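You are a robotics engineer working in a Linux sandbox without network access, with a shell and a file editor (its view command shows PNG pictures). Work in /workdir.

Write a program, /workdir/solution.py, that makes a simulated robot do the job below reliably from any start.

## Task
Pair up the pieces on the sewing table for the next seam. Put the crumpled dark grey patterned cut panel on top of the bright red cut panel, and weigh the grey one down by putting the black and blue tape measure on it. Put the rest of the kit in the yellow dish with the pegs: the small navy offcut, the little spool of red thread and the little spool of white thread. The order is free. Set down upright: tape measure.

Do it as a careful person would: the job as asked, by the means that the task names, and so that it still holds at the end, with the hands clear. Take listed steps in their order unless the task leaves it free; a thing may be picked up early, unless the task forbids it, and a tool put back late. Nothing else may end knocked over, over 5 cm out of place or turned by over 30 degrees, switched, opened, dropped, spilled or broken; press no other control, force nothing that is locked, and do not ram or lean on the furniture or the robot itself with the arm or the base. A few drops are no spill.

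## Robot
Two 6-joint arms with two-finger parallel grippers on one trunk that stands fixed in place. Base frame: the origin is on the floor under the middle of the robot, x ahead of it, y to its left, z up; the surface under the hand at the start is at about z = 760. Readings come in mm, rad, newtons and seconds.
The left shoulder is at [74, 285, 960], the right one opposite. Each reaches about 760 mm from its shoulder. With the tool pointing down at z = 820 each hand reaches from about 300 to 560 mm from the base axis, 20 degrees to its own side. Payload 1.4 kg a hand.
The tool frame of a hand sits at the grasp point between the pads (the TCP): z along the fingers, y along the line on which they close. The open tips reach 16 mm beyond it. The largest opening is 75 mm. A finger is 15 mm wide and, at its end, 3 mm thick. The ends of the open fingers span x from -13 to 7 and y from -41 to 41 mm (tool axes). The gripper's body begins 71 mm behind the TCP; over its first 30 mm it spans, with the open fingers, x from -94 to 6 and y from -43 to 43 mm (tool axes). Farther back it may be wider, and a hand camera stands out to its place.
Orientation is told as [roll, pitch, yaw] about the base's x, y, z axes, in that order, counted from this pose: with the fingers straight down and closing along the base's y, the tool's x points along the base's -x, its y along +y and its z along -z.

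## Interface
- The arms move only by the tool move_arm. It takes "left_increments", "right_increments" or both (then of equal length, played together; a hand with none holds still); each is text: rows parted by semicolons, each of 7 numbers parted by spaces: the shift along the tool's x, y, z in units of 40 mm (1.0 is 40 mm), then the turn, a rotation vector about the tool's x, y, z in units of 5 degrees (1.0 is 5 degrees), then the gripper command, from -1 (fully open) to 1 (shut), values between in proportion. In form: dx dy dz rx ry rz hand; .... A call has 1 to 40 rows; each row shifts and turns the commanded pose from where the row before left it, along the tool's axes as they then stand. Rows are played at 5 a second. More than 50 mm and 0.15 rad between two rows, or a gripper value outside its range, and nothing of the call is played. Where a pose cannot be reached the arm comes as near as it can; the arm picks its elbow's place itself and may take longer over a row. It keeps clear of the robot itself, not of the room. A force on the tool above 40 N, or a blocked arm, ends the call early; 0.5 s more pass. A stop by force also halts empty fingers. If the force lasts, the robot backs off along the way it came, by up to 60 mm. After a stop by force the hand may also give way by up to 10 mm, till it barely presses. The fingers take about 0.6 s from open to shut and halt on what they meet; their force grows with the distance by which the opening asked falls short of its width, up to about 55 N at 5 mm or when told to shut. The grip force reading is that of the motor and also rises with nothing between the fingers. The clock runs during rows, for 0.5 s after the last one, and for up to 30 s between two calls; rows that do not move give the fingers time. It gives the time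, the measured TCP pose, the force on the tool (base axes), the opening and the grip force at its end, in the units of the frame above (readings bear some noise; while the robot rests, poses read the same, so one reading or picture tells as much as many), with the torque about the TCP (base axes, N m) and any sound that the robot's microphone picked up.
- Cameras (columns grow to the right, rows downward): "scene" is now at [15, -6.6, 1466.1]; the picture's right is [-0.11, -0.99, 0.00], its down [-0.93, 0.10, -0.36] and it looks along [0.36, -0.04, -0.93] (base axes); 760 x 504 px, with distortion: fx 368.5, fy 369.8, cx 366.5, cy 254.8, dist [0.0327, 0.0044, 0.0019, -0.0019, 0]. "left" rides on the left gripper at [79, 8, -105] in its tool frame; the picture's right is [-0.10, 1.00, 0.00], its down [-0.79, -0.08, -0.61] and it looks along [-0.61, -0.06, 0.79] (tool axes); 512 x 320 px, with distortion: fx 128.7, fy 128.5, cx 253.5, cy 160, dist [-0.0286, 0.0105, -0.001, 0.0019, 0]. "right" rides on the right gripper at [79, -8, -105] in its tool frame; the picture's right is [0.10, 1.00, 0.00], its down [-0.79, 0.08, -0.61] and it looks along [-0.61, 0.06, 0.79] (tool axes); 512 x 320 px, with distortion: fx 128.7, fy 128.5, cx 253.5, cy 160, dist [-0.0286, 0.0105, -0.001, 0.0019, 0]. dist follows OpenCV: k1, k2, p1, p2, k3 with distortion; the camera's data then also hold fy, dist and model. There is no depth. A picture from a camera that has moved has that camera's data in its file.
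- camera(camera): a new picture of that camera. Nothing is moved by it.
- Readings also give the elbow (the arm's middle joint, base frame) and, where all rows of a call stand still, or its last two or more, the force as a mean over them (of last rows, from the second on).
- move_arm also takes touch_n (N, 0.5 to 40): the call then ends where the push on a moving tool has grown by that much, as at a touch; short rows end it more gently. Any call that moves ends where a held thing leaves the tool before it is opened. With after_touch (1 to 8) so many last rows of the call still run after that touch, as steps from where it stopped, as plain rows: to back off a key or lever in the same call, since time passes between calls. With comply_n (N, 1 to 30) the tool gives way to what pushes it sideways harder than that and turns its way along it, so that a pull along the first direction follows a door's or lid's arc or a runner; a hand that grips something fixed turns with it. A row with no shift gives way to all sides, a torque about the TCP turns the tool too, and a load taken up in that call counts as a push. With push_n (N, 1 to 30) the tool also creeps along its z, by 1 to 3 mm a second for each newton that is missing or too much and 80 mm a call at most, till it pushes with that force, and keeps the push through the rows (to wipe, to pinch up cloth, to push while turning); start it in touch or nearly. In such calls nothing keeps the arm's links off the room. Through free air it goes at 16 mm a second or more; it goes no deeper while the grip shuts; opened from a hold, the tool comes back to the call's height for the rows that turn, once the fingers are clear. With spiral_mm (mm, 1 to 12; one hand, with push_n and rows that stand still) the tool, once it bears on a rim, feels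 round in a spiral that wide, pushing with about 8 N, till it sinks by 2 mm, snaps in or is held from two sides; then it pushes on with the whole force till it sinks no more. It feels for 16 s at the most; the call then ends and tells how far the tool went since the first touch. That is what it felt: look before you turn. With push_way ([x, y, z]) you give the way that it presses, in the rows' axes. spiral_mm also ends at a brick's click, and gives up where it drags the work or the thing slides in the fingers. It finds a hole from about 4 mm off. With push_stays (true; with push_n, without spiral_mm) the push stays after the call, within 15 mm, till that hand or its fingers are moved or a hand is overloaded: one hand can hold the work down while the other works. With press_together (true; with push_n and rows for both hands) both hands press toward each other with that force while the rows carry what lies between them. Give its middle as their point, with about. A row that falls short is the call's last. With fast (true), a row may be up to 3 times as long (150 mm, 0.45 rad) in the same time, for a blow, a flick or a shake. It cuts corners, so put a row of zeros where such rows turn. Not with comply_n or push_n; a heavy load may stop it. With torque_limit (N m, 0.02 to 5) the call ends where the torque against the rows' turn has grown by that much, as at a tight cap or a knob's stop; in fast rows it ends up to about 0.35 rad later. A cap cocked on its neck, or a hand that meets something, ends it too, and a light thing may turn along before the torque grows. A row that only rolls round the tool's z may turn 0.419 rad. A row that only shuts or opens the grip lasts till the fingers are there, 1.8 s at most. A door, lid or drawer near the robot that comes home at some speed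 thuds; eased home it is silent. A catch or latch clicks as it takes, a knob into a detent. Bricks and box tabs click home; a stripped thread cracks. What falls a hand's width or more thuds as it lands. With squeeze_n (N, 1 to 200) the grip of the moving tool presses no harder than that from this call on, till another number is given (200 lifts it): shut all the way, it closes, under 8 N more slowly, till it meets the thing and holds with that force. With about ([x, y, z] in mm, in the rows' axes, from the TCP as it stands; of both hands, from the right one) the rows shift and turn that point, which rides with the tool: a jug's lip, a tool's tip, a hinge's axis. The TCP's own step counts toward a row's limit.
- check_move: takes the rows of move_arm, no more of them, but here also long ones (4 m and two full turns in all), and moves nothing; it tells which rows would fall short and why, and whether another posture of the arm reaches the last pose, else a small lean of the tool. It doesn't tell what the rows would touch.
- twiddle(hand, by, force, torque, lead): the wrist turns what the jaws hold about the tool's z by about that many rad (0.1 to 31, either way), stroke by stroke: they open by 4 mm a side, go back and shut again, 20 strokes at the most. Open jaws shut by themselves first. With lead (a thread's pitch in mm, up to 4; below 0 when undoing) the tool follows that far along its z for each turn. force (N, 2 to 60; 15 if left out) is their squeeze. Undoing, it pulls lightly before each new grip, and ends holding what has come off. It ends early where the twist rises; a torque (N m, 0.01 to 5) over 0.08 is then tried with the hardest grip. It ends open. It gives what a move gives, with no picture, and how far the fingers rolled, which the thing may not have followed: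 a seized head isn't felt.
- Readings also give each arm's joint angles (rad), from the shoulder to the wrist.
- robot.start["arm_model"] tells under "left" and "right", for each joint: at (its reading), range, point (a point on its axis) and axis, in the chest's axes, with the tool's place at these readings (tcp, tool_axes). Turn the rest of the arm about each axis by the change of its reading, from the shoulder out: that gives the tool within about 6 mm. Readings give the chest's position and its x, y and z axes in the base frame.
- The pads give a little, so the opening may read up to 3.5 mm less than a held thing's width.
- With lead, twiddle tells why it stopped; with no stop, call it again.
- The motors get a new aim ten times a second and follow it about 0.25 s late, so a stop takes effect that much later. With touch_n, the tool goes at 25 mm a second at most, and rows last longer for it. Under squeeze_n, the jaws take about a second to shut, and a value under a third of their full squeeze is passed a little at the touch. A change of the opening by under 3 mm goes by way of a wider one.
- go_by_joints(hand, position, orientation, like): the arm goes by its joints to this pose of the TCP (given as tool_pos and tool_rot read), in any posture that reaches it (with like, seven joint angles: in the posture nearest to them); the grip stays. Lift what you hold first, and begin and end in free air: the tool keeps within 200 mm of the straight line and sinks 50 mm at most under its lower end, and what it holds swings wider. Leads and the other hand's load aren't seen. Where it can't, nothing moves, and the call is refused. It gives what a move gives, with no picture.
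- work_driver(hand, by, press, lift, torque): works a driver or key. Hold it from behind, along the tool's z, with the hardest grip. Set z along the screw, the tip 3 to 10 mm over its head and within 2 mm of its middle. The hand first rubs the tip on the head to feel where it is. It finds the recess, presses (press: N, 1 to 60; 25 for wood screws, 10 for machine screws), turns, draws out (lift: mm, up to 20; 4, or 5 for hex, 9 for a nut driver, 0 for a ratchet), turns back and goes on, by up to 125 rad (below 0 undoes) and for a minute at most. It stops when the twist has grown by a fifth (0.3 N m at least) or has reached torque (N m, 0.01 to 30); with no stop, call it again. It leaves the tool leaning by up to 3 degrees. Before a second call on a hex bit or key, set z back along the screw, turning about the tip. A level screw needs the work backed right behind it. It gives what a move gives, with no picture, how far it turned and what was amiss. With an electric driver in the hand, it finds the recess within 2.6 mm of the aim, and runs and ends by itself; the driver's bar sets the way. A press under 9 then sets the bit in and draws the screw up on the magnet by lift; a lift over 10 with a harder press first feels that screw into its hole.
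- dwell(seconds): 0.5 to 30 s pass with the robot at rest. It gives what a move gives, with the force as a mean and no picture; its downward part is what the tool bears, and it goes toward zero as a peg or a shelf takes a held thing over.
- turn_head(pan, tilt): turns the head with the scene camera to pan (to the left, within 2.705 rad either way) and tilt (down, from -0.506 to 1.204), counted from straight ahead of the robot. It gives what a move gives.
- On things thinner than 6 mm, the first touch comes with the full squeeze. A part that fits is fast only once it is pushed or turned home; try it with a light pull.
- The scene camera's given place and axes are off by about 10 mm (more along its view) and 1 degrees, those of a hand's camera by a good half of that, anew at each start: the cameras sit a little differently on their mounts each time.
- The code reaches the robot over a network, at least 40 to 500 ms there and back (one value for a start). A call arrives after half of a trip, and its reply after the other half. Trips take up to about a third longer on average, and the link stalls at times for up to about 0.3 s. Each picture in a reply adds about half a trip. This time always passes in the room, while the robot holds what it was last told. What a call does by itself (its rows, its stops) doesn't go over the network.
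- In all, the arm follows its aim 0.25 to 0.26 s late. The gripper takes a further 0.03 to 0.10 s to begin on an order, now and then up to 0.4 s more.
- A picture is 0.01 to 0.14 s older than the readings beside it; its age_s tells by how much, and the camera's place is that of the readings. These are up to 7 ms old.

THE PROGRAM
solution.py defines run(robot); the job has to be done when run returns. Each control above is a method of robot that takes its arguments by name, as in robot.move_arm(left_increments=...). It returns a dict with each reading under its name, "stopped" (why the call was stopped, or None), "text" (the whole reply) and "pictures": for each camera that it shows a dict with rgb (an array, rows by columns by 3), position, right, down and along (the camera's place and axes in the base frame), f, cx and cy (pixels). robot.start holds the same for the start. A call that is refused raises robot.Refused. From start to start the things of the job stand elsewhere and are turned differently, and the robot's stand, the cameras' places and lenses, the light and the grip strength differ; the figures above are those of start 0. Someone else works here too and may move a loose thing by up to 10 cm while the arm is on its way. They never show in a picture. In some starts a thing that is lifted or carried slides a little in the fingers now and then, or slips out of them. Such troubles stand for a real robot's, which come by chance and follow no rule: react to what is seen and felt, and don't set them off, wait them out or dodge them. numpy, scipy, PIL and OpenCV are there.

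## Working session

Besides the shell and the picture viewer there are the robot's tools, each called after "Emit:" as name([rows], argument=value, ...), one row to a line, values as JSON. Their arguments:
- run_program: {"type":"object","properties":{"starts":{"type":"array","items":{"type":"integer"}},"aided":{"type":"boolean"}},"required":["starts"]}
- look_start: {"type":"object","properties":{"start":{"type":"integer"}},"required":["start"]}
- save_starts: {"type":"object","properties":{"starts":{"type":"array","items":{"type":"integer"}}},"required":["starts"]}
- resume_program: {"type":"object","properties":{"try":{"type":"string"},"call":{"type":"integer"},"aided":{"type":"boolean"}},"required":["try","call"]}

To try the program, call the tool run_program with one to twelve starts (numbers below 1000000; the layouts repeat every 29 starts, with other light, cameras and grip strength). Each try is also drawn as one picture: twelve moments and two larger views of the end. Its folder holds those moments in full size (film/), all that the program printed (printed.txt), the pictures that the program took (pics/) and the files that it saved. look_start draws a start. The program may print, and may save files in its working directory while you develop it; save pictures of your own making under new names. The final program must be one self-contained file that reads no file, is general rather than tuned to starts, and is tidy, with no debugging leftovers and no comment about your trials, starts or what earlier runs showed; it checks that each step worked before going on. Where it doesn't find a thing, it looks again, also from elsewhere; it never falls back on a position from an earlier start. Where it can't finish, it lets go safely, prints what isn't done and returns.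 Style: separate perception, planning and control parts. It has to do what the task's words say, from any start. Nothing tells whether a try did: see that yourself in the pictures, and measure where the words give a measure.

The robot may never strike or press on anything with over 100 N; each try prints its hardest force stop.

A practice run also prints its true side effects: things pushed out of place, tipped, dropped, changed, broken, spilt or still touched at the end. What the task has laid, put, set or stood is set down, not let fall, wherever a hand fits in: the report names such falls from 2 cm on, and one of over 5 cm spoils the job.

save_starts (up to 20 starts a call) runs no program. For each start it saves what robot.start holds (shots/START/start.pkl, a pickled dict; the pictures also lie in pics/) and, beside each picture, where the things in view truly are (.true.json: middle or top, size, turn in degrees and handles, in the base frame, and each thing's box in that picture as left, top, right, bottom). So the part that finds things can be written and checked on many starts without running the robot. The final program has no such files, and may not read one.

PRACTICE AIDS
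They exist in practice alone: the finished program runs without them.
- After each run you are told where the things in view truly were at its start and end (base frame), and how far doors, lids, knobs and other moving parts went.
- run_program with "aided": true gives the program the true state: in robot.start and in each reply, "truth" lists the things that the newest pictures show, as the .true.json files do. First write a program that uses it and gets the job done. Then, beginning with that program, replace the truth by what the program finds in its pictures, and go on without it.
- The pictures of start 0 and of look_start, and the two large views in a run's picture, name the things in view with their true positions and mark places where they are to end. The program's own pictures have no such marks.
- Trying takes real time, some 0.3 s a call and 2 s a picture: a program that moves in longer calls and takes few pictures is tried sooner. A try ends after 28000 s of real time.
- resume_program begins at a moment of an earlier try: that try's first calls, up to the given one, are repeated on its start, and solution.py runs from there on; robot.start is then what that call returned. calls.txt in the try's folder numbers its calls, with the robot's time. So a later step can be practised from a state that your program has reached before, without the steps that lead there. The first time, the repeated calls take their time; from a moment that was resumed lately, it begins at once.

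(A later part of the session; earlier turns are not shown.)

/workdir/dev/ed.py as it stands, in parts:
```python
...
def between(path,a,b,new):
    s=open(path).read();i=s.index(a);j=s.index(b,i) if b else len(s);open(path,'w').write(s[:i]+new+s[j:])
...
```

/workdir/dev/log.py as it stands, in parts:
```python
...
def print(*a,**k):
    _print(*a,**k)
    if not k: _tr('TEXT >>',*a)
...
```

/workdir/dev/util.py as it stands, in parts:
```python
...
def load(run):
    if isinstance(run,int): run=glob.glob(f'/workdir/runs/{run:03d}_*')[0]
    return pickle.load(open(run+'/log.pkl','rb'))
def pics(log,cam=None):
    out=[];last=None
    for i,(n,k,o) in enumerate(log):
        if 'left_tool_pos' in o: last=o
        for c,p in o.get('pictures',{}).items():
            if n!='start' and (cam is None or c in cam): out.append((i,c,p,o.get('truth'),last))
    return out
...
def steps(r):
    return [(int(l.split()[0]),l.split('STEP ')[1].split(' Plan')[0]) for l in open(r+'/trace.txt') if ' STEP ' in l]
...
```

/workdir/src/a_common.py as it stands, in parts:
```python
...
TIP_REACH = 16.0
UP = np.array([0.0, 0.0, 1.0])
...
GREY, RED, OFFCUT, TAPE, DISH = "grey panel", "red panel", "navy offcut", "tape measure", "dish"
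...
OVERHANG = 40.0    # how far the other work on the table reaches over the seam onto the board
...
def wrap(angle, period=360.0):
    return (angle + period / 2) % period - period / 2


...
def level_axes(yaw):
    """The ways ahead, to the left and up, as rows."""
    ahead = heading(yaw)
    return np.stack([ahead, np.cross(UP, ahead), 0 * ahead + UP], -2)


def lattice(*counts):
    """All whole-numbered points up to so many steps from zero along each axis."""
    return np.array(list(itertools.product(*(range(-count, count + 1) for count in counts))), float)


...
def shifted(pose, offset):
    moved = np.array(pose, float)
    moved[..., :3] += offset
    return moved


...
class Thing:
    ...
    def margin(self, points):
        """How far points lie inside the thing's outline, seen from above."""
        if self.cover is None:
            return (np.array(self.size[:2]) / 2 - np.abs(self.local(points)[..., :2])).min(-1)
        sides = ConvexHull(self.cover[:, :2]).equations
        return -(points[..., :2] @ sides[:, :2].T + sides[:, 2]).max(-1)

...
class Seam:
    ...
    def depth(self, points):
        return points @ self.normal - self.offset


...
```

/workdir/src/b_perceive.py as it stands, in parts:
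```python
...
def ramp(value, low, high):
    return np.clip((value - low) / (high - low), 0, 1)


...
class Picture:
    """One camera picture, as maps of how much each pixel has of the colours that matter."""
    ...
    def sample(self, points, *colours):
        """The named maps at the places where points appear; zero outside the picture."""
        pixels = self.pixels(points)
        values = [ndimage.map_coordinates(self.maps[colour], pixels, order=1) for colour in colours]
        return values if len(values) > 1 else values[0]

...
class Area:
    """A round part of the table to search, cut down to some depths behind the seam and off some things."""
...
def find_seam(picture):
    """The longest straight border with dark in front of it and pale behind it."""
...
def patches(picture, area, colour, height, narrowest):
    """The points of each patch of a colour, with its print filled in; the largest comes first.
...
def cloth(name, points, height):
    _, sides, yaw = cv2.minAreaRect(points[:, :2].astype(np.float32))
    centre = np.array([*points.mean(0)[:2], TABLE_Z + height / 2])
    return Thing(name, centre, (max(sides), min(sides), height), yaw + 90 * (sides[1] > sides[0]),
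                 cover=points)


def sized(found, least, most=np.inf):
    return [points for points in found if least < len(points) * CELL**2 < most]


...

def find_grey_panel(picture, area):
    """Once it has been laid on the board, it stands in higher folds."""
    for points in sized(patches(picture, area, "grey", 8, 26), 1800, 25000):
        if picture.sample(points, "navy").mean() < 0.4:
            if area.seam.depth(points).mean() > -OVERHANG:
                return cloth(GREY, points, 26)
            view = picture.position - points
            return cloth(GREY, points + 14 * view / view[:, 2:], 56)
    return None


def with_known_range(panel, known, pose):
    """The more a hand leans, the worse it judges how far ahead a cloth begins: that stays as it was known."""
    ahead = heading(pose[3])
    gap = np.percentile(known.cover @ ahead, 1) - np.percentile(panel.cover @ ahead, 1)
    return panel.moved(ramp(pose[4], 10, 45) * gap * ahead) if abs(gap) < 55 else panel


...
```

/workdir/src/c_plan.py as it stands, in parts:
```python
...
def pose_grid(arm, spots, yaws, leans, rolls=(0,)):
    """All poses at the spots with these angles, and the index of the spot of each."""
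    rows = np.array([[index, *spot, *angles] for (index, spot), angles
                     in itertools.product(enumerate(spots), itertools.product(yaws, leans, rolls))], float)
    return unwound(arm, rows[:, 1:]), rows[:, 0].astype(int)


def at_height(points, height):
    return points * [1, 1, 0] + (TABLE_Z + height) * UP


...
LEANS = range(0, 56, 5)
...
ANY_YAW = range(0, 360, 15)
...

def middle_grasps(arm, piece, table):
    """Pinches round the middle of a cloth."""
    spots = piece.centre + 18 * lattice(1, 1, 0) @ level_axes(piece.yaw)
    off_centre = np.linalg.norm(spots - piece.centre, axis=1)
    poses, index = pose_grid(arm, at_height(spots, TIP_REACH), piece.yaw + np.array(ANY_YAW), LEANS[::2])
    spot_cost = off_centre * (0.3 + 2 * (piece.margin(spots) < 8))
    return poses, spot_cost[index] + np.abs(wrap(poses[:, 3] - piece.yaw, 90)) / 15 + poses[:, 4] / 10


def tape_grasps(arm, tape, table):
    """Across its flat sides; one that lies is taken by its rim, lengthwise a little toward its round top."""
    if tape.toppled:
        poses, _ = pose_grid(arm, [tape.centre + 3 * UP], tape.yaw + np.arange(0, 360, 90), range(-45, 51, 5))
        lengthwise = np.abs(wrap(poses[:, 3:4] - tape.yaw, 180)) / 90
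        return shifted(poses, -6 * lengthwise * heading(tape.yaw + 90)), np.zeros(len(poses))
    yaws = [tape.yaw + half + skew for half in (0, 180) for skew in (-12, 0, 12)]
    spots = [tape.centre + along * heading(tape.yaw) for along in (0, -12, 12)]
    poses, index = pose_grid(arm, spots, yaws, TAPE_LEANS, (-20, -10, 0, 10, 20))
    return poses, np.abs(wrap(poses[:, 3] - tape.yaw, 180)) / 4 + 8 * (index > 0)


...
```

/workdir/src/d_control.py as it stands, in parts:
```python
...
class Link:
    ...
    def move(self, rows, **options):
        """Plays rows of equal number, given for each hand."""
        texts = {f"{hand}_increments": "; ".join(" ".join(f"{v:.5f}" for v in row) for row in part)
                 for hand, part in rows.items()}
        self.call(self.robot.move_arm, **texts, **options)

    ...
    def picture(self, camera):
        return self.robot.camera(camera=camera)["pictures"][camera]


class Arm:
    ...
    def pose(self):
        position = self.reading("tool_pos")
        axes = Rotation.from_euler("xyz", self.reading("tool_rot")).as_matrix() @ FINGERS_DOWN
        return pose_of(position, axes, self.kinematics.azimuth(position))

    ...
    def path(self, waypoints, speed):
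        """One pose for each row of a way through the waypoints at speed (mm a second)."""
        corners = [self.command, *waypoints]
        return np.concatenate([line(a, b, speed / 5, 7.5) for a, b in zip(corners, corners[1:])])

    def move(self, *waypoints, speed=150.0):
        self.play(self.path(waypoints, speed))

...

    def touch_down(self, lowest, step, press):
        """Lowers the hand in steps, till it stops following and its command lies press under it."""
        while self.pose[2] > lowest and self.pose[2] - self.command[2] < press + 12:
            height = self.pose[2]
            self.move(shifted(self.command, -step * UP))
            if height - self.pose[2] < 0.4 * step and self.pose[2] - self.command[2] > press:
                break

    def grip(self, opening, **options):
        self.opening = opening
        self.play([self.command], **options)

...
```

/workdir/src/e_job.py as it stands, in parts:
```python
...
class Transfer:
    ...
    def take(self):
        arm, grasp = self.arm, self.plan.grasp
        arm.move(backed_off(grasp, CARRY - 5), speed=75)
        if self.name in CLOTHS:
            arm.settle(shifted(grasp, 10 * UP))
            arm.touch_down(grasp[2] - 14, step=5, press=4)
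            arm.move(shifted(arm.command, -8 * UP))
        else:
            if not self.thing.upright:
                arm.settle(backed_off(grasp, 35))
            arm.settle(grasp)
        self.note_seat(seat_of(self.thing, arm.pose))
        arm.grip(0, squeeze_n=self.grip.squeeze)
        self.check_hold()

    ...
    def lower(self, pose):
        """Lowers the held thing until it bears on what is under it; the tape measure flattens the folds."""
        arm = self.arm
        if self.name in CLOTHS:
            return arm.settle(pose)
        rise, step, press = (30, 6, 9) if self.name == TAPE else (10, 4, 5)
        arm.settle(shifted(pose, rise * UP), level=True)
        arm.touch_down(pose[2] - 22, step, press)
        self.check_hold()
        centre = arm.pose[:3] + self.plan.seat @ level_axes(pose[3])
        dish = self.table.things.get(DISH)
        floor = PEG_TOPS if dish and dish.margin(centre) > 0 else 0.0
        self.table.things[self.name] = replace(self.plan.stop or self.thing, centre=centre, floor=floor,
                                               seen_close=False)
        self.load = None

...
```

Emit:
run_program(starts=[427,423,456,452], aided=true)

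```text
start 427: the program ran to its end; ended at 224 s after 128 calls; force stops 0; side effects: red panel is still touched; picture: runs/025_start427/film.png
truly, at the start (base frame, mm): grey cut panel middle [283.0, 540.0, 769.0], its own corners [[193.0, 521.0, 760.0], [262.0, 446.0, 760.0], [367.0, 557.0, 760.0], [318.0, 622.0, 761.0]], 59% lying open; red cut panel middle [179.0, 291.0, 770.0], its own corners [[81.0, 268.0, 760.0], [216.0, 155.0, 760.0], [278.0, 320.0, 761.0], [179.0, 409.0, 760.0]], 55% lying open; tape measure middle [435.0, 100.0, 793.0], turned -33.0 degrees; navy offcut middle [307.0, 104.0, 762.0], its own corners [[259.0, 98.0, 760.0], [305.0, 61.0, 762.0], [354.0, 109.0, 760.0], [308.0, 145.0, 767.0]], 100% lying open; peg dish middle [525.0, -51.0, 772.0], turned -45.0 degrees; thread spool middle [613.0, 43.0, 781.0], turned -171.0 degrees; thread spool middle [711.0, -97.0, 781.0], turned -148.0 degrees; pair of shorts middle [427.0, 478.0, 773.0], its own corners (two of the hem, then the upper outer ends) [[222.0, 434.0, 762.0], [410.0, 262.0, 763.0], [592.0, 553.0, 792.0], [486.0, 662.0, 778.0]], the middle of its top edge [538.0, 604.0, 768.0], 67% lying open; needle bar middle [594.0, 379.0, 883.0], slid to 0.0 (shut 0.0, open 18.0); foot pressure knob middle [602.0, 391.0, 1074.0], turned to 90.0 degrees (shut 0.0, open 180.0); clothes peg middle [507.0, -70.0, 769.0], turned -45.0 degrees; small printed cut panel middle [408.0, 561.0, 768.0], its own corners [[321.0, 550.0, 791.0], [386.0, 466.0, 760.0], [488.0, 580.0, 761.0], [402.0, 667.0, 773.0]], 60% lying open; presser foot middle [600.0, 386.0, 853.0], slid to -0.0 (shut 0.0, open 8.0); phone connector middle [213.0, 569.0, 763.0], turned -45.0 degrees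; clothes peg middle [525.0, -51.0, 769.0], turned -45.0 degrees; phone middle [586.0, 270.0, 818.0], turned 135.0 degrees
truly, at the end (base frame, mm): grey cut panel middle [241.0, 289.0, 769.0], its own corners [[240.0, 368.0, 760.0], [182.0, 316.0, 795.0], [259.0, 204.0, 760.0], [292.0, 234.0, 761.0]], 42% lying open; red cut panel middle [174.0, 292.0, 769.0], its own corners [[81.0, 269.0, 760.0], [216.0, 156.0, 761.0], [282.0, 322.0, 760.0], [179.0, 409.0, 760.0]], 57% lying open; tape measure middle [236.0, 276.0, 796.0], turned -89.0 degrees; navy offcut middle [522.0, -47.0, 775.0], its own corners [[475.0, -56.0, 775.0], [523.0, -90.0, 778.0], [569.0, -38.0, 775.0], [521.0, -4.0, 780.0]], 100% lying open; peg dish middle [525.0, -51.0, 772.0], turned -45.0 degrees; thread spool middle [505.0, -44.0, 796.0], turned 169.0 degrees; thread spool middle [555.0, -54.0, 796.0], turned 169.0 degrees; phone connector middle [213.0, 569.0, 763.0], turned -45.0 degrees; charging cable middle [323.0, 678.0, 799.0]; mottled offcut middle [242.0, 754.0, 772.0], its own corners [[172.0, 731.0, 760.0], [220.0, 681.0, 766.0], [305.0, 766.0, 795.0], [238.0, 836.0, 762.0]], 54% lying open; small printed cut panel middle [407.0, 562.0, 767.0], its own corners [[300.0, 555.0, 764.0], [386.0, 466.0, 760.0], [488.0, 580.0, 761.0], [405.0, 668.0, 774.0]], 64% lying open; pair of shorts middle [426.0, 478.0, 773.0], its own corners (two of the hem, then the upper outer ends) [[221.0, 433.0, 762.0], [410.0, 262.0, 763.0], [592.0, 553.0, 792.0], [486.0, 662.0, 778.0]], the middle of its top edge [538.0, 604.0, 768.0], 68% lying open; phone charger middle [424.0, 738.0, 818.0], turned -17.0 degrees; extension socket block middle [424.0, 738.0, 774.0], turned -17.0 degrees
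truly, parts that move: needle bar slides from 0 (shut) to 18 (open) mm: 0 at the start, 0 to 0 on the way, 0 at the end; foot pressure knob turns from 0 (shut) to 180 (open) degrees: 90 at the start, 90 to 90 on the way, 90 at the end; presser foot slides from 0 (shut) to 8 (open) mm: -0 at the start, -0 to -0 on the way, -0 at the end; looper tension knob turns from 0 (shut) to 180 (open) degrees: 90 at the start, 90 to 90 on the way, 90 at the end; spreader tension knob turns from 0 (shut) to 180 (open) degrees: 90 at the start, 90 to 90 on the way, 90 at the end; looper cover door turns from 0 (shut) to 80 (open) degrees: -0 at the start, -0 to -0 on the way, -0 at the end; right needle tension knob turns from 0 (shut) to 180 (open) degrees: 90 at the start, 90 to 90 on the way, 90 at the end; presser foot lever turns from 0 (shut) to 70 (open) degrees: -0 at the start, -0 to -0 on the way, -0 at the end
Looking again: the left arm has no safe way to move the red panel
real 561

start 423: the program ran to its end; ended at 284 s after 134 calls; force stops 0; side effects: none; picture: runs/025_start423/film.png
truly, at the start (base frame, mm): grey cut panel middle [318.0, 504.0, 769.0], its own corners [[228.0, 485.0, 760.0], [297.0, 411.0, 760.0], [403.0, 521.0, 760.0], [353.0, 587.0, 761.0]], 59% lying open; red cut panel middle [214.0, 256.0, 770.0], its own corners [[116.0, 233.0, 760.0], [251.0, 120.0, 760.0], [314.0, 284.0, 761.0], [215.0, 374.0, 760.0]], 55% lying open; tape measure middle [514.0, 165.0, 793.0], turned -76.0 degrees; navy offcut middle [342.0, 69.0, 762.0], its own corners [[294.0, 62.0, 760.0], [340.0, 25.0, 762.0], [389.0, 74.0, 760.0], [344.0, 110.0, 767.0]], 100% lying open; peg dish middle [538.0, -64.0, 772.0], turned -45.0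 degrees; thread spool middle [483.0, 87.0, 781.0], turned 112.0 degrees; thread spool middle [626.0, -157.0, 781.0], turned 102.0 degrees; pair of shorts middle [462.0, 442.0, 773.0], its own corners (two of the hem, then the upper outer ends) [[257.0, 398.0, 762.0], [446.0, 227.0, 763.0], [628.0, 517.0, 792.0], [522.0, 626.0, 778.0]], the middle of its top edge [573.0, 568.0, 768.0], 67% lying open; clothes peg middle [520.0, -83.0, 769.0], turned -45.0 degrees; clothes peg middle [538.0, -64.0, 769.0], turned -45.0 degrees; phone connector middle [249.0, 533.0, 763.0], turned -45.0 degrees; needle bar middle [629.0, 344.0, 883.0], slid to 0.0 (shut 0.0, open 18.0); phone middle [621.0, 235.0, 818.0], turned 135.0 degrees; clothes peg middle [556.0, -46.0, 769.0], turned -45.0 degrees; foot pressure knob middle [637.0, 356.0, 1074.0], turned to 90.0 degrees (shut 0.0, open 180.0); small printed cut panel middle [444.0, 525.0, 768.0], its own corners [[356.0, 514.0, 791.0], [421.0, 430.0, 760.0], [524.0, 544.0, 761.0], [438.0, 631.0, 773.0]], 60% lying open
truly, at the end (base frame, mm): grey cut panel middle [251.0, 224.0, 772.0], its own corners [[271.0, 288.0, 787.0], [293.0, 281.0, 783.0], [223.0, 148.0, 765.0], [249.0, 148.0, 768.0]], 29% lying open; red cut panel middle [247.0, 252.0, 766.0], its own corners [[122.0, 237.0, 762.0], [287.0, 116.0, 763.0], [376.0, 271.0, 760.0], [232.0, 368.0, 760.0]], 65% lying open; tape measure middle [257.0, 201.0, 797.0], turned -58.0 degrees; navy offcut middle [542.0, -63.0, 775.0], its own corners [[498.0, -80.0, 773.0], [550.0, -103.0, 770.0], [586.0, -47.0, 773.0], [533.0, -21.0, 777.0]], 100% lying open; peg dish middle [538.0, -64.0, 772.0], turned -45.0 degrees; thread spool middle [536.0, -47.0, 796.0], turned 96.0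 degrees; thread spool middle [568.0, -108.0, 787.0], turned 176.0 degrees; large thread cone middle [272.0, 700.0, 1004.0], turned -45.0 degrees; phone connector middle [249.0, 533.0, 763.0], turned -45.0 degrees; mottled offcut middle [277.0, 718.0, 772.0], its own corners [[208.0, 696.0, 760.0], [255.0, 645.0, 766.0], [340.0, 731.0, 795.0], [274.0, 800.0, 762.0]], 54% lying open; charging cable middle [359.0, 642.0, 799.0]; large thread cone middle [374.0, 757.0, 1012.0], turned -45.0 degrees; small printed cut panel middle [443.0, 526.0, 767.0], its own corners [[336.0, 519.0, 763.0], [421.0, 430.0, 760.0], [524.0, 544.0, 761.0], [440.0, 632.0, 774.0]], 64% lying open; pair of shorts middle [462.0, 443.0, 773.0], its own corners (two of the hem, then the upper outer ends) [[256.0, 397.0, 762.0], [446.0, 227.0, 763.0], [628.0, 517.0, 792.0], [522.0, 626.0, 778.0]], the middle of its top edge [573.0, 568.0, 768.0], 68% lying open; phone charger middle [460.0, 703.0, 818.0], turned -17.0 degrees; extension socket block middle [460.0, 703.0, 774.0], turned -17.0 degrees
truly, parts that move: needle bar slides from 0 (shut) to 18 (open) mm: 0 at the start, 0 to 0 on the way, 0 at the end; foot pressure knob turns from 0 (shut) to 180 (open) degrees: 90 at the start, 90 to 90 on the way, 90 at the end; looper tension knob turns from 0 (shut) to 180 (open) degrees: 90 at the start, 90 to 90 on the way, 90 at the end; looper cover door turns from 0 (shut) to 80 (open) degrees: -0 at the start, -0 to -0 on the way, -0 at the end; spreader tension knob turns from 0 (shut) to 180 (open) degrees: 90 at the start, 90 to 90 on the way, 90 at the end; presser foot slides from 0 (shut) to 8 (open) mm: -0 at the start, -0 to -0 on the way, -0 at the end; middle needle tension knob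 turns from 0 (shut) to 180 (open) degrees: 90 at the start, 90 to 90 on the way, 90 at the end; motor switch turns from 0 (shut) to 44 (open) degrees: -0 at the start, -0 to -0 on the way, -0 at the end
Not done: the grey panel is not on the red panel.
Not done: the tape measure is not on the grey panel.
real 550

start 456: the program ran to its end; ended at 243 s after 133 calls; force stops 0; side effects: thread spool was let fall 2 cm into its place; picture: runs/025_start456/film.png
truly, at the start (base frame, mm): grey cut panel middle [283.0, 540.0, 769.0], its own corners [[193.0, 521.0, 760.0], [262.0, 446.0, 760.0], [367.0, 557.0, 760.0], [318.0, 622.0, 761.0]], 59% lying open; red cut panel middle [179.0, 291.0, 770.0], its own corners [[81.0, 268.0, 760.0], [216.0, 155.0, 760.0], [278.0, 320.0, 761.0], [179.0, 409.0, 760.0]], 55% lying open; tape measure middle [435.0, 100.0, 793.0], turned -33.0 degrees; navy offcut middle [307.0, 104.0, 762.0], its own corners [[259.0, 98.0, 760.0], [305.0, 61.0, 762.0], [354.0, 109.0, 760.0], [308.0, 145.0, 767.0]], 100% lying open; peg dish middle [525.0, -51.0, 772.0], turned -45.0 degrees; thread spool middle [613.0, 43.0, 781.0], turned -171.0 degrees; thread spool middle [711.0, -97.0, 781.0], turned -148.0 degrees; pair of shorts middle [427.0, 478.0, 773.0], its own corners (two of the hem, then the upper outer ends) [[222.0, 434.0, 762.0], [410.0, 262.0, 763.0], [592.0, 553.0, 792.0], [486.0, 662.0, 778.0]], the middle of its top edge [538.0, 604.0, 768.0], 67% lying open; needle bar middle [594.0, 379.0, 883.0], slid to 0.0 (shut 0.0, open 18.0); foot pressure knob middle [602.0, 391.0, 1074.0], turned to 90.0 degrees (shut 0.0, open 180.0); presser foot middle [600.0, 386.0, 853.0], slid to -0.0 (shut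 0.0, open 8.0); phone middle [586.0, 270.0, 818.0], turned 135.0 degrees; small printed cut panel middle [408.0, 561.0, 768.0], its own corners [[321.0, 550.0, 791.0], [386.0, 466.0, 760.0], [488.0, 580.0, 761.0], [402.0, 667.0, 773.0]], 60% lying open; clothes peg middle [507.0, -70.0, 769.0], turned -45.0 degrees; presser foot lever middle [631.0, 447.0, 904.0], turned to -0.0 degrees (shut 0.0, open 70.0); clothes peg middle [525.0, -51.0, 769.0], turned -45.0 degrees
truly, at the end (base frame, mm): grey cut panel middle [258.0, 280.0, 770.0], its own corners [[273.0, 344.0, 769.0], [254.0, 332.0, 762.0], [301.0, 208.0, 769.0], [273.0, 210.0, 776.0]], 29% lying open; red cut panel middle [206.0, 298.0, 764.0], its own corners [[88.0, 262.0, 760.0], [293.0, 165.0, 761.0], [298.0, 340.0, 760.0], [178.0, 412.0, 761.0]], 71% lying open; tape measure middle [246.0, 259.0, 797.0], turned -74.0 degrees; navy offcut middle [521.0, -51.0, 776.0], its own corners [[477.0, -66.0, 775.0], [529.0, -93.0, 777.0], [561.0, -36.0, 767.0], [516.0, -9.0, 778.0]], 100% lying open; peg dish middle [525.0, -51.0, 772.0], turned -45.0 degrees; thread spool middle [493.0, -40.0, 796.0], turned 163.0 degrees; thread spool middle [543.0, -52.0, 796.0], turned 173.0 degrees; phone connector middle [213.0, 569.0, 763.0], turned -45.0 degrees; charging cable middle [323.0, 678.0, 799.0]; mottled offcut middle [242.0, 754.0, 772.0], its own corners [[172.0, 731.0, 760.0], [220.0, 681.0, 766.0], [305.0, 766.0, 795.0], [238.0, 836.0, 762.0]], 54% lying open; small printed cut panel middle [407.0, 562.0, 767.0], its own corners [[301.0, 555.0, 763.0], [386.0, 466.0, 760.0], [488.0, 580.0, 761.0], [405.0, 668.0, 774.0]], 64% lying open; pair of shorts middle [427.0, 478.0, 773.0], its own corners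 (two of the hem, then the upper outer ends) [[221.0, 433.0, 762.0], [410.0, 262.0, 763.0], [592.0, 553.0, 792.0], [486.0, 662.0, 778.0]], the middle of its top edge [538.0, 604.0, 768.0], 68% lying open; phone charger middle [424.0, 738.0, 818.0], turned -17.0 degrees; extension socket block middle [424.0, 738.0, 774.0], turned -17.0 degrees
truly, parts that move: needle bar slides from 0 (shut) to 18 (open) mm: 0 at the start, 0 to 0 on the way, 0 at the end; foot pressure knob turns from 0 (shut) to 180 (open) degrees: 90 at the start, 90 to 90 on the way, 90 at the end; presser foot slides from 0 (shut) to 8 (open) mm: -0 at the start, -0 to -0 on the way, -0 at the end; presser foot lever turns from 0 (shut) to 70 (open) degrees: -0 at the start, -0 to -0 on the way, -0 at the end; looper tension knob turns from 0 (shut) to 180 (open) degrees: 90 at the start, 90 to 90 on the way, 90 at the end; spreader tension knob turns from 0 (shut) to 180 (open) degrees: 90 at the start, 90 to 90 on the way, 90 at the end; looper cover door turns from 0 (shut) to 80 (open) degrees: -0 at the start, -0 to -0 on the way, -0 at the end; right needle tension knob turns from 0 (shut) to 180 (open) degrees: 90 at the start, 90 to 90 on the way, 90 at the end
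real 499

start 452: the program ran to its end; ended at 262 s after 140 calls; force stops 0; side effects: none; picture: runs/025_start452/film.png
truly, at the start (base frame, mm): grey cut panel middle [318.0, 504.0, 769.0], its own corners [[228.0, 485.0, 760.0], [297.0, 411.0, 760.0], [403.0, 521.0, 760.0], [353.0, 587.0, 761.0]], 59% lying open; red cut panel middle [214.0, 256.0, 770.0], its own corners [[116.0, 233.0, 760.0], [251.0, 120.0, 760.0], [314.0, 284.0, 761.0], [215.0, 374.0, 760.0]], 55% lying open; tape measure middle [514.0, 165.0, 793.0], turned -76.0 degrees; navy offcut middle [342.0, 69.0, 762.0], its own corners [[294.0, 62.0, 760.0], [340.0, 25.0, 762.0], [389.0, 74.0, 760.0], [344.0, 110.0, 767.0]], 100% lying open; peg dish middle [538.0, -64.0, 772.0], turned -45.0 degrees; thread spool middle [483.0, 87.0, 781.0], turned 112.0 degrees; thread spool middle [626.0, -157.0, 781.0], turned 102.0 degrees; pair of shorts middle [462.0, 442.0, 773.0], its own corners (two of the hem, then the upper outer ends) [[257.0, 398.0, 762.0], [446.0, 227.0, 763.0], [628.0, 517.0, 792.0], [522.0, 626.0, 778.0]], the middle of its top edge [573.0, 568.0, 768.0], 67% lying open; needle bar middle [629.0, 344.0, 883.0], slid to 0.0 (shut 0.0, open 18.0); foot pressure knob middle [637.0, 356.0, 1074.0], turned to 90.0 degrees (shut 0.0, open 180.0); phone middle [621.0, 235.0, 818.0], turned 135.0 degrees; presser foot middle [635.0, 351.0, 853.0], slid to -0.0 (shut 0.0, open 8.0); clothes peg middle [520.0, -83.0, 769.0], turned -45.0 degrees; small printed cut panel middle [444.0, 525.0, 768.0], its own corners [[356.0, 514.0, 791.0], [421.0, 430.0, 760.0], [524.0, 544.0, 761.0], [438.0, 631.0, 773.0]], 60% lying open; clothes peg middle [538.0, -64.0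, 769.0], turned -45.0 degrees; phone connector middle [249.0, 533.0, 763.0], turned -45.0 degrees
truly, at the end (base frame, mm): grey cut panel middle [261.0, 240.0, 771.0], its own corners [[274.0, 314.0, 781.0], [206.0, 277.0, 766.0], [265.0, 167.0, 769.0], [285.0, 165.0, 785.0]], 38% lying open; red cut panel middle [246.0, 257.0, 767.0], its own corners [[120.0, 235.0, 767.0], [305.0, 133.0, 763.0], [322.0, 307.0, 760.0], [229.0, 366.0, 760.0]], 57% lying open; tape measure middle [265.0, 228.0, 798.0], turned -75.0 degrees; navy offcut middle [542.0, -67.0, 775.0], its own corners [[501.0, -92.0, 775.0], [558.0, -108.0, 776.0], [582.0, -43.0, 772.0], [525.0, -26.0, 774.0]], 100% lying open; peg dish middle [538.0, -64.0, 772.0], turned -45.0 degrees; thread spool middle [534.0, -46.0, 796.0], turned 99.0 degrees; thread spool middle [537.0, -94.0, 796.0], turned 158.0 degrees; large thread cone middle [272.0, 700.0, 1004.0], turned -45.0 degrees; phone connector middle [249.0, 533.0, 763.0], turned -45.0 degrees; mottled offcut middle [277.0, 718.0, 772.0], its own corners [[208.0, 696.0, 760.0], [255.0, 645.0, 766.0], [340.0, 731.0, 795.0], [274.0, 800.0, 762.0]], 54% lying open; charging cable middle [359.0, 642.0, 799.0]; large thread cone middle [374.0, 757.0, 1012.0], turned -45.0 degrees; small printed cut panel middle [443.0, 526.0, 767.0], its own corners [[336.0, 519.0, 763.0], [421.0, 430.0, 760.0], [524.0, 544.0, 761.0], [440.0, 632.0, 774.0]], 64% lying open; pair of shorts middle [462.0, 442.0, 773.0], its own corners (two of the hem, then the upper outer ends) [[256.0, 395.0, 762.0], [446.0, 227.0, 763.0], [628.0, 517.0, 792.0], [522.0, 626.0, 778.0]], the middle of its top edge [573.0, 568.0, 768.0], 68% lying open; phone charger middle [460.0,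 703.0, 818.0], turned -17.0 degrees; extension socket block middle [460.0, 703.0, 774.0], turned -17.0 degrees
truly, parts that move: needle bar slides from 0 (shut) to 18 (open) mm: 0 at the start, 0 to 0 on the way, 0 at the end; foot pressure knob turns from 0 (shut) to 180 (open) degrees: 90 at the start, 90 to 90 on the way, 90 at the end; presser foot slides from 0 (shut) to 8 (open) mm: -0 at the start, -0 to -0 on the way, -0 at the end; looper tension knob turns from 0 (shut) to 180 (open) degrees: 90 at the start, 90 to 90 on the way, 90 at the end; spreader tension knob turns from 0 (shut) to 180 (open) degrees: 90 at the start, 90 to 90 on the way, 90 at the end; looper cover door turns from 0 (shut) to 80 (open) degrees: -0 at the start, -0 to -0 on the way, -0 at the end; presser foot lever turns from 0 (shut) to 70 (open) degrees: -0 at the start, -0 to -0 on the way, -0 at the end; middle needle tension knob turns from 0 (shut) to 180 (open) degrees: 90 at the start, 90 to 90 on the way, 90 at the end
real 524
```

```bash
cd /workdir; python -m dev.rep '025_start427' 'STEP|TEXT|SIGHT' 25 50| cut -c1-130;  python -m dev.rep '025_start423' 'STEP|TEXT|SIGHT|SURV' 25 200| cut -c1-130 | grep -v 'SIGHT [dwt]'; grep SURVEY runs/025_start423/trace.txt | grep -o 'grey panel[^;]*'; python -m dev.rep '025_start456' 'STEP|TEXT|SIGHT|SEAT|  ' 84 200| cut -c1-110; cat dev/t_top2.py
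```

```text
== runs/025_start427
27 TRUE navy o [522, -47, 776] tilt 0 yaw None
27 STEP red panel Plan l [234 278 776 -90 10 0] [270 278 776 -90 10 0] c5 STOP
29 SIGHT red panel [202 284 777 ] y87 q1.00 234x131
31 SIGHT red panel [204 291 777 ] y86 q1.00 253x126
33 SIGHT red panel [199 284 777 ] y77 q1.00 236x139
35 TEXT >> Looking again: the left arm has no safe way to move the red panel
37 STEP grey panel Plan l [252 506 776 30 15 0] [229 328 795 -90 15 0] c15
39 SIGHT grey panel [268 538 773 ] y41 q1.00 149x83
41 SIGHT grey panel [269 534 773 ] y37 q1.00 153x88
== runs/025_start423
28 TRUE navy o [543, -62, 777] tilt 0 yaw None
28 SURVEY [ 5 -10 0 ] red panel [247 227 777 ] y90 q1.00 240x102; dish [534 -72 772] y135 q0.75; tape measure [512 149 792] y275 q
28 STEP red panel Plan l [248 227 776 -90 10 0] [284 227 776 -90 10 0] c4 STOP
30 SIGHT red panel [223 246 777 ] y64 q1.00 192x171
32 SIGHT red panel [222 248 777 ] y145 q1.00 186x180
45 TRUE red cu [243, 253, 769] tilt 0 yaw None
45 SURVEY [ 5 -10 0 ] dish [534 -74 772] y138 q0.76; tape measure [511 149 792] y275 q0.52; red spool [480 75 781] y0 q0.59; white
45 STEP grey panel Plan l [278 457 776 58 10 0] [253 272 795 -75 15 0] c5
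47 SIGHT grey panel [305 505 773 ] y45 q1.00 160x75
49 SIGHT grey panel [302 506 773 ] y45 q1.00 160x76
64 TRUE grey c [251, 226, 783] tilt 0 yaw None
64 SURVEY [ 5 -10 0 ] dish [533 -73 772] y138 q0.76; tape measure [511 150 792] y275 q0.52; red spool [480 75 781] y0 q0.58; white
64 STEP tape measure Plan l [512 150 792 -85 -5 10] [251 203 796 -30 -5 0] c10
91 TRUE grey c [251, 224, 772] tilt 0 yaw None; tape m [257, 201, 797] tilt 6 yaw -58.0
91 SURVEY [ 6 -4 0 ] dish [535 -67 772] y138 q0.75; tape measure [261 191 792] y295 q0.55; red spool [481 81 781] y0 q0.56; white 
91 STEP red spool Plan r [477 78 788 42 30 0] [526 -50 802 33 30 0] c3
93 SIGHT red spool [483 81 774 ] y0 q1.10
95 SIGHT red spool [484 82 774] y0 q1.07
111 TRUE redS [537, -47, 796] tilt 0 yaw 97.0
111 SURVEY [ 7 -7 0 ] dish [536 -70 772] y138 q0.75; tape measure [262 189 792] y295 q0.55; red spool [535 -50 795] y0 q0.95; whit
111 STEP white spool Plan r [ 617 -161 788 14 30 0] [ 544 -100 802 78 30 0] c12
134 TRUE whiteS [568, -108, 787] tilt 53 yaw 176.0
134 SURVEY [ 6 -7 0 ] dish [534 -70 772] y136 q0.67; tape measure [262 188 792] y295 q0.55; red spool [534 -51 795] y0 q0.99; whit
134 TEXT >> Not done: the grey panel is not on the red panel.
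134 TEXT >> Not done: the tape measure is not on the grey panel.
134 TEXT >> real 550
grey panel [299.9 495.4 773. ] y44 q1.00 168x77
grey panel [305.3 484.9 773. ] y43 q1.00 166x78
grey panel [304.7 484.8 773. ] y43 q1.00 166x77
grey panel [251.1 203.4 788. ] y67 q1.00 157x54
grey panel [602.3 226.7 773. ] y36 q1.00 74x41
grey panel [600.4 218.2 773. ] y45 q1.00 66x45
grey panel [599.9 217.8 773. ] y45 q1.00 66x45
== runs/025_start456
88 TRUE grey c [258, 280, 770] tilt 0 yaw None; tape m [246, 259, 797] tilt 5 yaw -74.0
88 STEP red spool Plan l [606 49 788 -25 35 0] [500 -46 802 -45 35 0] c4
90 SIGHT red spool [616 34 781] y0 q1.12
92 SIGHT red spool [616 35 782] y0 q1.07
96 SEAT [ 4 0 -7]
100 SIGHT dish [519 -56 781] y132 q0.68
108 TRUE redS [494, -41, 796] tilt 4 yaw 163.0
108 STEP white spool Plan r [ 704 -103 788 27 50 0] [533 -57 802 -15 50 0] c19
110 SIGHT white spool [713 -91 781] y0 q0.99
112 SIGHT white spool [713 -92 782 ] y0 q0.90
115 SEAT [ 8 -0 -7]
119 SIGHT dish [524 -46 773] y132 q0.68
133 TRUE whiteS [543, -52, 796] tilt 0 yaw 173.0
133 TEXT >> real 499
# head views: after the drape, after the tape, dish at the end
from dev.t2 import *
rows=[[],[],[]]
for r in sorted(glob.glob('runs/'+sys.argv[1])):
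    L=load(r);st=steps(r);V=pics(L,['scene']);i0=[s[0] for s in st if s[1]=='tape measure'][0]
    a=[v for v in V if v[0]<=i0][-1];b=V[-1];P=S.Picture(V[0][2]);F=S.find_all(P,S.Table(S.find_seam(P),{}))
    for row,v,c,h in zip(rows,(a,b,b),(F[S.RED].centre,F[S.RED].centre,F[S.DISH].centre),(125,125,85)):
        im=cv2.resize(top(v[2],782,(c[0]+h,c[0]-h),(c[1]+h,c[1]-h),1.),(190,190));cv2.putText(im,r[14:],(2,184),0,.5,(255,255,255));row.append(im)
cv2.imwrite('view/a.png',np.vstack([np.hstack(r) for r in rows]))
```

```bash
cd /workdir; rm -f view/a.png; sed -i 's/(190,190)/(W,W)/; s/^rows=/W=int(sys.argv[2]) if sys.argv[2:] else 190\nrows=/' dev/t_top2.py; OMP_NUM_THREADS=1 python -m dev.t_top2 '025*' 300; grep -E '^(9[6-9]|10[0-8]|11[5-9]|12[0-9]|13[0-3]) ' runs/025_start456/trace.txt | grep -v -E 'SURV|STEP' | tr -s ' ' | cut -c1-130
```

```text
96 l [608.3 36.7 780.6 -25.4 35. 0. ] [4.1 0.6 8.8] [ 1.2 -0.5 1.7] 59.8
96 SEAT [ 4.3 0. -7.2]
97 l [608.3 36.7 780.6 -25.4 35. 0. ] [1.7 0.9 4.3] [-7.8 3.7 1.1] 26.2
98 l [596.3 45.2 838.2 -25.4 35. 0. ] [ 0.8 0.2 -7.4] [ 7.8 -3.7 -1.4] 26.2
99 l [494.5 -44.5 833.5 -45. 35. 0. ] [ 0.5 2.8 -9.4] [ 5.6 -2.5 0.6] 26.2
100 SIGHT dish [519.5 -56.2 781.1] y132 q0.68
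101 l [489.5 -41. 843.3 -47.7 35. 0. ] [ 0.5 -0.2 -7.2] [ 7.9 -5.5 -1.2] 26.2
102 l [496.3 -48.5 821.3 -47.7 35. 0. ] [-1.1 2.5 2.3] [-7.9 6.5 0. ] 26.2
103 l [497.3 -50.8 821.3 -47.7 35. 0. ] [0.8 2.1 3. ] [-7.7 6.1 0.9] 26.2
104 l [497.3 -50.8 817.3 -47.7 35. 0. ] [2.1 1.2 6.7] [-1.7 1.5 2.1] 26.2
105 l [497.3 -50.8 817.3 -47.7 35. 0. ] [1.2 1.9 4.3] [-3.7 3.1 -0.1] 42.3
106 l [480.3 -32.1 897.3 -47.7 35. 0. ] [ 1.9 -1.5 -5.4] [ 4.7 -2.8 -1.3] 42.3
107 l [101.7 536.6 975. 80. 0. 0. ] [ 0. -3.2 0. ] [ 1.3 -5.3 -3.4] 42.3
115 r [704.2 -93.7 781.9 27.6 50. 0. ] [ 2.2 -2.1 7.6] [3.1 0.9 1.3] 59.8
115 SEAT [ 8. -0. -7.5]
116 r [704.2 -93.7 781.9 27.6 50. 0. ] [-0.4 -2.5 -0.1] [-5.9 -2.4 1. ] 26.9
117 r [ 685.8 -106.7 838. 27.6 50. 0. ] [ 0.1 0.2 -10.8] [-0.4 0.2 -0.5] 26.9
118 r [519.7 -49.7 833.5 -15. 50. 0. ] [-0.6 -1.6 -8.4] [ 6.9 5.5 -1.7] 26.6
119 SIGHT dish [524.2 -46.8 773.5] y132 q0.68
120 r [522.7 -44.3 836. -17.7 50. 0. ] [ 1. -1.5 2.8] [-3.9 -4.3 0.1] 26.6
121 r [536.9 -48.9 814. -17.7 50. 0. ] [-3.4 -0.9 0.9] [-6.8 -4.8 0.6] 26.6
122 r [539.9 -48. 814. -17.7 50. 0. ] [-2.8 0.3 1. ] [-4.5 -1.2 0.7] 26.6
123 r [539.9 -48. 810. -17.7 50. 0. ] [-2.4 -0.8 1.8] [-3.8 -2.9 1.3] 26.6
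124 r [539.9 -48. 806. -17.7 50. 0. ] [-1.9 0.1 2.5] [ 1.7 1.3 -0.4] 26.6
125 r [539.9 -48. 802. -17.7 50. 0. ] [-1.4 0.1 3.5] [-1.8 -1. 1.2] 26.6
126 r [539.9 -48. 798. -17.7 50. 0. ] [-0. 1. 5.4] [-1.9 -1.3 1.7] 26.6
127 r [539.9 -48. 794. -17.7 50. 0. ] [0.1 0.7 5.1] [-2.4 -0.9 3.7] 26.6
128 r [539.9 -48. 790. -17.7 50. 0. ] [0.6 1. 5.1] [-1. -0.4 1.6] 26.6
129 r [539.9 -48. 786. -17.7 50. 0. ] [1.8 2.1 8.5] [-1. 0.5 1.7] 26.6
130 r [539.9 -48. 786. -17.7 50. 0. ] [1.9 2.4 8.6] [-0.7 -0.1 2. ] 41.6
131 r [504.4 -36.7 866. -17.7 50. 0. ] [ 1.3 -0.9 -8.3] [ 3.2 1.5 -1.9] 41.6
132 r [ 101.7 -536.2 975. -80. 0. 0. ] [-1.4 1.7 -2.4] [-1.3 3.9 -1.6] 41.6
133 TEXT >> real 499
```

View /workdir/view/a.png

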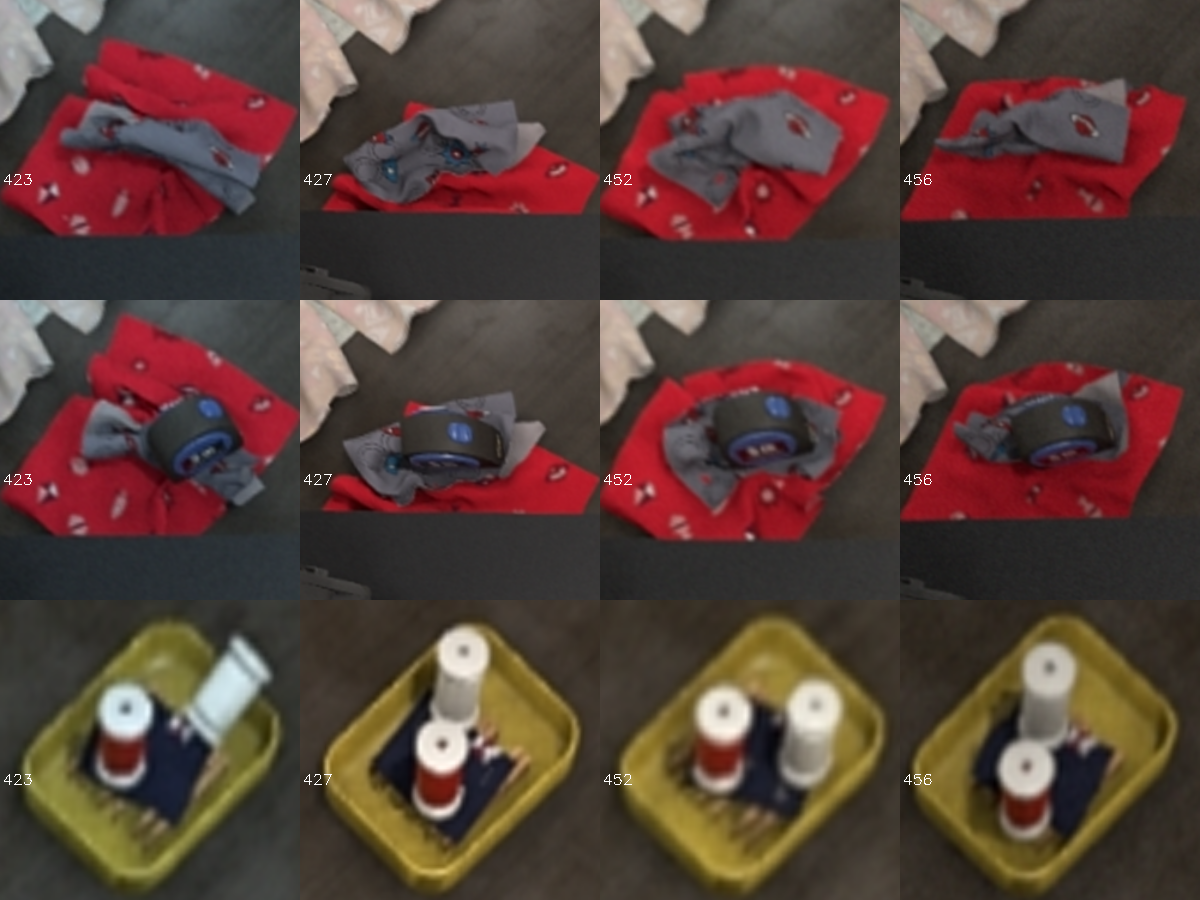

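```bash
cd /workdir; cat > dev/t11.py <<'E'
# spools: where released (by readings) and where they ended, in the true dish's axes
from dev.t2 import *
import re
rows=[]
for r in sorted(glob.glob('runs/01[127]*')+glob.glob('runs/02[125-9]*')+glob.glob('runs/03*')):
    if not os.path.exists(r+'/trace.txt'): continue
    L=load(r);T=[l for l in open(r+'/trace.txt')];V=pics(L,['scene'])
    if not V[0][3]: continue
    for i0,n in steps(r):
        if 'spool' not in n: continue
        nx=[v for v in V if v[0]>i0]
        if not nx: continue
        i1,_,_,t,_=nx[0];h=[l for l in T if l.startswith('%d STEP'%i0)][0].split('Plan ')[1][0];h='left' if h=='l' else 'right'
        W=[(k,L[k][2]) for k in range(i0,i1) if L[k][0]=='move_arm']
        rel=[a for a,b in zip(W,W[1:]) if a[1][h+'_gripper_width']<33 and 38<b[1][h+'_gripper_width']<50]
        sp=tru(t,'thread spool');d=tru(t,'peg dish')
        if not rel or len(sp)<2 or not d: continue
        k,o=rel[-1];ps=pose(o,h);seat=[l for l in T if ' SEAT ' in l and i0<int(l.split()[0])<i1][-1];seat=np.array(seat.split('[')[1].split(']')[0].split(),float)
        x=sp[n[0]=='w'];d=d[0];A=S.level_axes(d['yaw']);c=ps[:3]+seat@S.level_axes(ps[3])
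        a=A@(c-d['centre']);b=A@(np.array(x['centre'])-d['centre'])
        rows.append((x['tilt'],r[5:8]+r[14:],n[0],a,b,c[2],S.wrap(ps[3]-d['yaw']),ps[4],S.level_axes(ps[3])@(x['centre']-c)))
print(len(rows))
for q in rows:
    if q[0]>10 or q[5]>806: print(q[1],q[2],'tilt',q[0],'read',q[3][:2].round(),'end',q[4][:2].round(),'z%.0f yaw%.0f l%.0f'%q[5:8])
U=[q for q in rows if q[0]<=10]
print('upright ends',sorted((int(q[4][0]),int(q[4][1])) for q in U))
e=np.array([q[8] for q in U]);print('err hand axes',e.mean(0),e.std(0),'z',np.percentile([q[5] for q in U],(0,10,50,90,100)))
E
OMP_NUM_THREADS=1 python -m dev.t11; cat > /tmp/v.py <<'E'
import sys;sys.path.insert(0,'/workdir')
from dev.t2 import *
T=[];F=[]
for r in sorted(glob.glob('runs/02[125]*')+glob.glob('runs/017*')):
    V=pics(load(r),['scene'])
    for i,c,p,t,o in (V[0],V[-1]):
        P=S.Picture(p);seam=S.find_seam(P);g=np.array(tru(t,'grey cut panel')[0]['centre']) if tru(t,'grey cut panel') else np.array(tru(t,'tape measure')[0]['centre']);red=np.array(tru(V[0][3],'red cut panel')[0]['centre'])
        for q in S.sized(S.patches(P,S.Area(red+110*seam.normal,380,seam,(-320,200)),'grey',8,26),1800,25000):
            navy,light=P.sample(q,'navy','light')
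            if navy.mean()<.4: (T if np.linalg.norm(q.mean(0)-g)<70 else F).append((round(float(np.percentile(light,70)),2),len(q)*4,int(seam.depth(q).mean()),int((q.mean(0)-red)@np.cross(seam.normal,S.UP))))
print(sorted(T)[:10],min(x[1] for x in T if x[2]>0));print(sorted(F))
E
OMP_NUM_THREADS=1 python /tmp/v.py
```

```text
[(4.3, 3244, -209, -35), (4.3, 3456, -190, 61), (4.34, 9316, 65, -100), (4.39, 3312, -210, -41), (4.41, 2904, -222, -46), (4.41, 9224, 62, -118), (4.41, 9352, 64, -76), (4.42, 2904, -192, -53), (4.42, 7136, -173, 6), (4.43, 8548, 60, -115)] 8272
[(3.13, 5392, 100, 305), (3.16, 5464, 87, 307), (3.18, 6624, 96, 306), (3.21, 3508, 99, 315), (4.51, 1932, 8, 227)]Traceback (most recent call last):
  File "<frozen runpy>", line 203, in _run_module_as_main
  File "<frozen runpy>", line 88, in _run_code
  File "/workdir/dev/t11.py", line 13, in <module>
    i1,_,_,t,_=nx[0];h=[l for l in T if l.startswith('%d STEP'%i0)][0].split('Plan ')[1][0];h='left' if h=='l' else 'right'
                       ~~~~~~~~~~~~~~~~~~~~~~~~~~~~~~~~~~~~~~~~~~~~~~~~~~~~~~~~~~~~~~^^^
IndexError: list index out of range
```

```bash
cd /workdir; cat > /tmp/e.py <<'E'
import sys;sys.path.insert(0,'/workdir')
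from dev.ed import *
between(B,"def find_grey_panel(","def with_known_range(",'''def find_grey_panel(picture, area):
    """Once it has been laid on the board, it stands in higher folds and less of it may show."""
    for points in sized(patches(picture, area, "grey", 8, 26), 1800, 25000):
        navy, light = picture.sample(points, "navy", "light")
        if navy.mean() > 0.4 or np.percentile(light, 70) < 3.6:
            continue
        if area.seam.depth(points).mean() < -OVERHANG:
            view = picture.position - points
            return cloth(GREY, points + 14 * view / view[:, 2:], 56)
        if picture.close or sized([points], 4000):
            return cloth(GREY, points, 26)
    return None


''')
between(C,"def middle_grasps(","def tape_grasps(",'''def middle_grasps(arm, piece, table):
    """Pinches on a cloth, the nearer its middle the better."""
    spots = piece.centre + 18 * lattice(3, 3, 0) @ level_axes(piece.yaw)
    spots = spots[piece.margin(spots) >= min(8, piece.margin(spots).max())]
    off_centre = np.linalg.norm(spots - piece.centre, axis=1)
    poses, index = pose_grid(arm, at_height(spots, TIP_REACH), piece.yaw + np.array(ANY_YAW), LEANS[::2])
    return poses, 0.3 * off_centre[index] + np.abs(wrap(poses[:, 3] - piece.yaw, 90)) / 15 + poses[:, 4] / 10


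''')
between(D,"    def touch_down(","    def grip(",'''    def touch_down(self, expected, step, press):
        """Lowers the hand in steps, till it stops following and its command lies press under it.

        Well over the expected height it presses more, as a fold or the joints' friction may hold it up.
        """
        while self.pose[2] > expected - 20 and self.pose[2] - self.command[2] < press + 12:
            before = self.pose[2]
            self.move(shifted(self.command, -step * UP))
            height = self.pose[2]
            doubt = 7 * ramp(height - expected, 5, 15)
            if before - height < 0.4 * step and height - self.command[2] > press + doubt:
                break

''')
sub(E,"arm.touch_down(grasp[2] - 14, step=5","arm.touch_down(grasp[2] + 6, step=5")
sub(E,"arm.touch_down(pose[2] - 22, step","arm.touch_down(pose[2] - 2, step")
E
python /tmp/e.py; sed -i "s/\[0\].split('Plan ')\[1\]\[0\];h='left' if h=='l' else 'right'/[0];h=[v[1] for v in pics(L) if v[0]>i0][0]\n        if h=='scene': continue/" dev/t11.py; export OMP_NUM_THREADS=1; python -m dev.t11; python -m dev.t10 2>&1| grep -E 'None|Error' | cut -c1-150
```

```text
FileNotFoundError: [Errno 2] No such file or directory: 'runs/023_start427/log.pkl'
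012 21   l 0 dy -75 head  -46..  41 |  -70..  71  hand None  hand  -52..  34 |  -78..  56Traceback (most recent call last):
  File "<frozen runpy>", line 203, in _run_module_as_main
  File "<frozen runpy>", line 88, in _run_code
  File "/workdir/dev/t11.py", line 19, in <module>
    k,o=rel[-1];ps=pose(o,h);seat=[l for l in T if ' SEAT ' in l and i0<int(l.split()[0])<i1][-1];seat=np.array(seat.split('[')[1].split(']')[0].split(),float)
                                  ~~~~~~~~~~~~~~~~~~~~~~~~~~~~~~~~~~~~~~~~~~~~~~~~~~~~~~~~~~~^^^^
IndexError: list index out of range
```

```bash
cd /workdir; mkdir -p old/runs; mv runs/023_* runs/024_* old/runs/; sed -i "s#glob.glob('runs/01\[127\]\*')#glob.glob('runs/01[7-9]*')+glob.glob('runs/020*')#" dev/t11.py; export OMP_NUM_THREADS=1; python -m dev.t11;  python -m dev.t10 2>&1| grep -E 'None|Error' | cut -c1-150
```

```text
78
017134 r tilt 50 read [-28. -10.] end [-52. -11.] z792 yaw48 l21
017142 r tilt 90 read [-23. -18.] end [-43.   9.] z796 yaw144 l31
018206 r tilt 77 read [ 13. -12.] end [ 31. -11.] z791 yaw-0 l10
018210 r tilt 90 read [-21.  -7.] end [ -5. -13.] z791 yaw-7 l15
018210 w tilt 104 read [19. 14.] end [37. 25.] z787 yaw38 l21
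021290 r tilt 62 read [13. -7.] end [ 18. -32.] z789 yaw18 l21
021307 w tilt 52 read [ 29. -10.] end [ 52. -10.] z789 yaw118 l31
022291 w tilt 61 read [18. 16.] end [22. 32.] z798 yaw30 l31
022423 w tilt 91 read [ 29. -11.] end [ 43. -22.] z790 yaw119 l31
022427 r tilt 0 read [-16. -22.] end [-25. -11.] z812 yaw14 l35
025423 w tilt 53 read [ 29. -13.] end [ 52. -10.] z789 yaw119 l31
025456 r tilt 4 read [-15. -17.] end [-29. -15.] z817 yaw-2 l36
upright ends [(-33, -17), (-30, -14), (-28, -14), (-28, -7), (-25, -11), (-24, 13), (-24, 20), (-23, -18), (-23, -14), (-23, -14), (-22, -14), (-22, -12), (-21, -11), (-21, -7), (-21, 18), (-20, -12), (-19, -22), (-19, -13), (-19, -11), (-19, -9), (-17, -11), (-17, -9), (-17, 10), (-16, -11), (-16, 10), (-14, -15), (-14, -13), (-14, -7), (-14, 10), (-13, 3), (-13, 16), (-12, -11), (-12, -10), (-12, 11), (-10, 6), (-9, 18), (-8, -9), (6, 9), (7, 17), (13, 12), (16, 10), (17, 19), (18, -17), (18, -10), (18, 13), (18, 18), (19, 17), (20, -21), (20, 10), (20, 11), (21, 14), (23, 10), (23, 11), (23, 13), (23, 15), (23, 19), (24, -7), (24, 5), (25, -10), (26, 9), (26, 12), (26, 15), (26, 15), (27, 8), (27, 13), (29, 11), (30, -9), (33, 9)]
err hand axes [-2.3  1.   1.3] [4.9 3.8 4.9] z [787.  790.1 793.9 799.6 816.8]
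012 21   l 0 dy -75 head  -46..  41 |  -70..  71  hand None  hand  -52..  34 |  -78..  56
```

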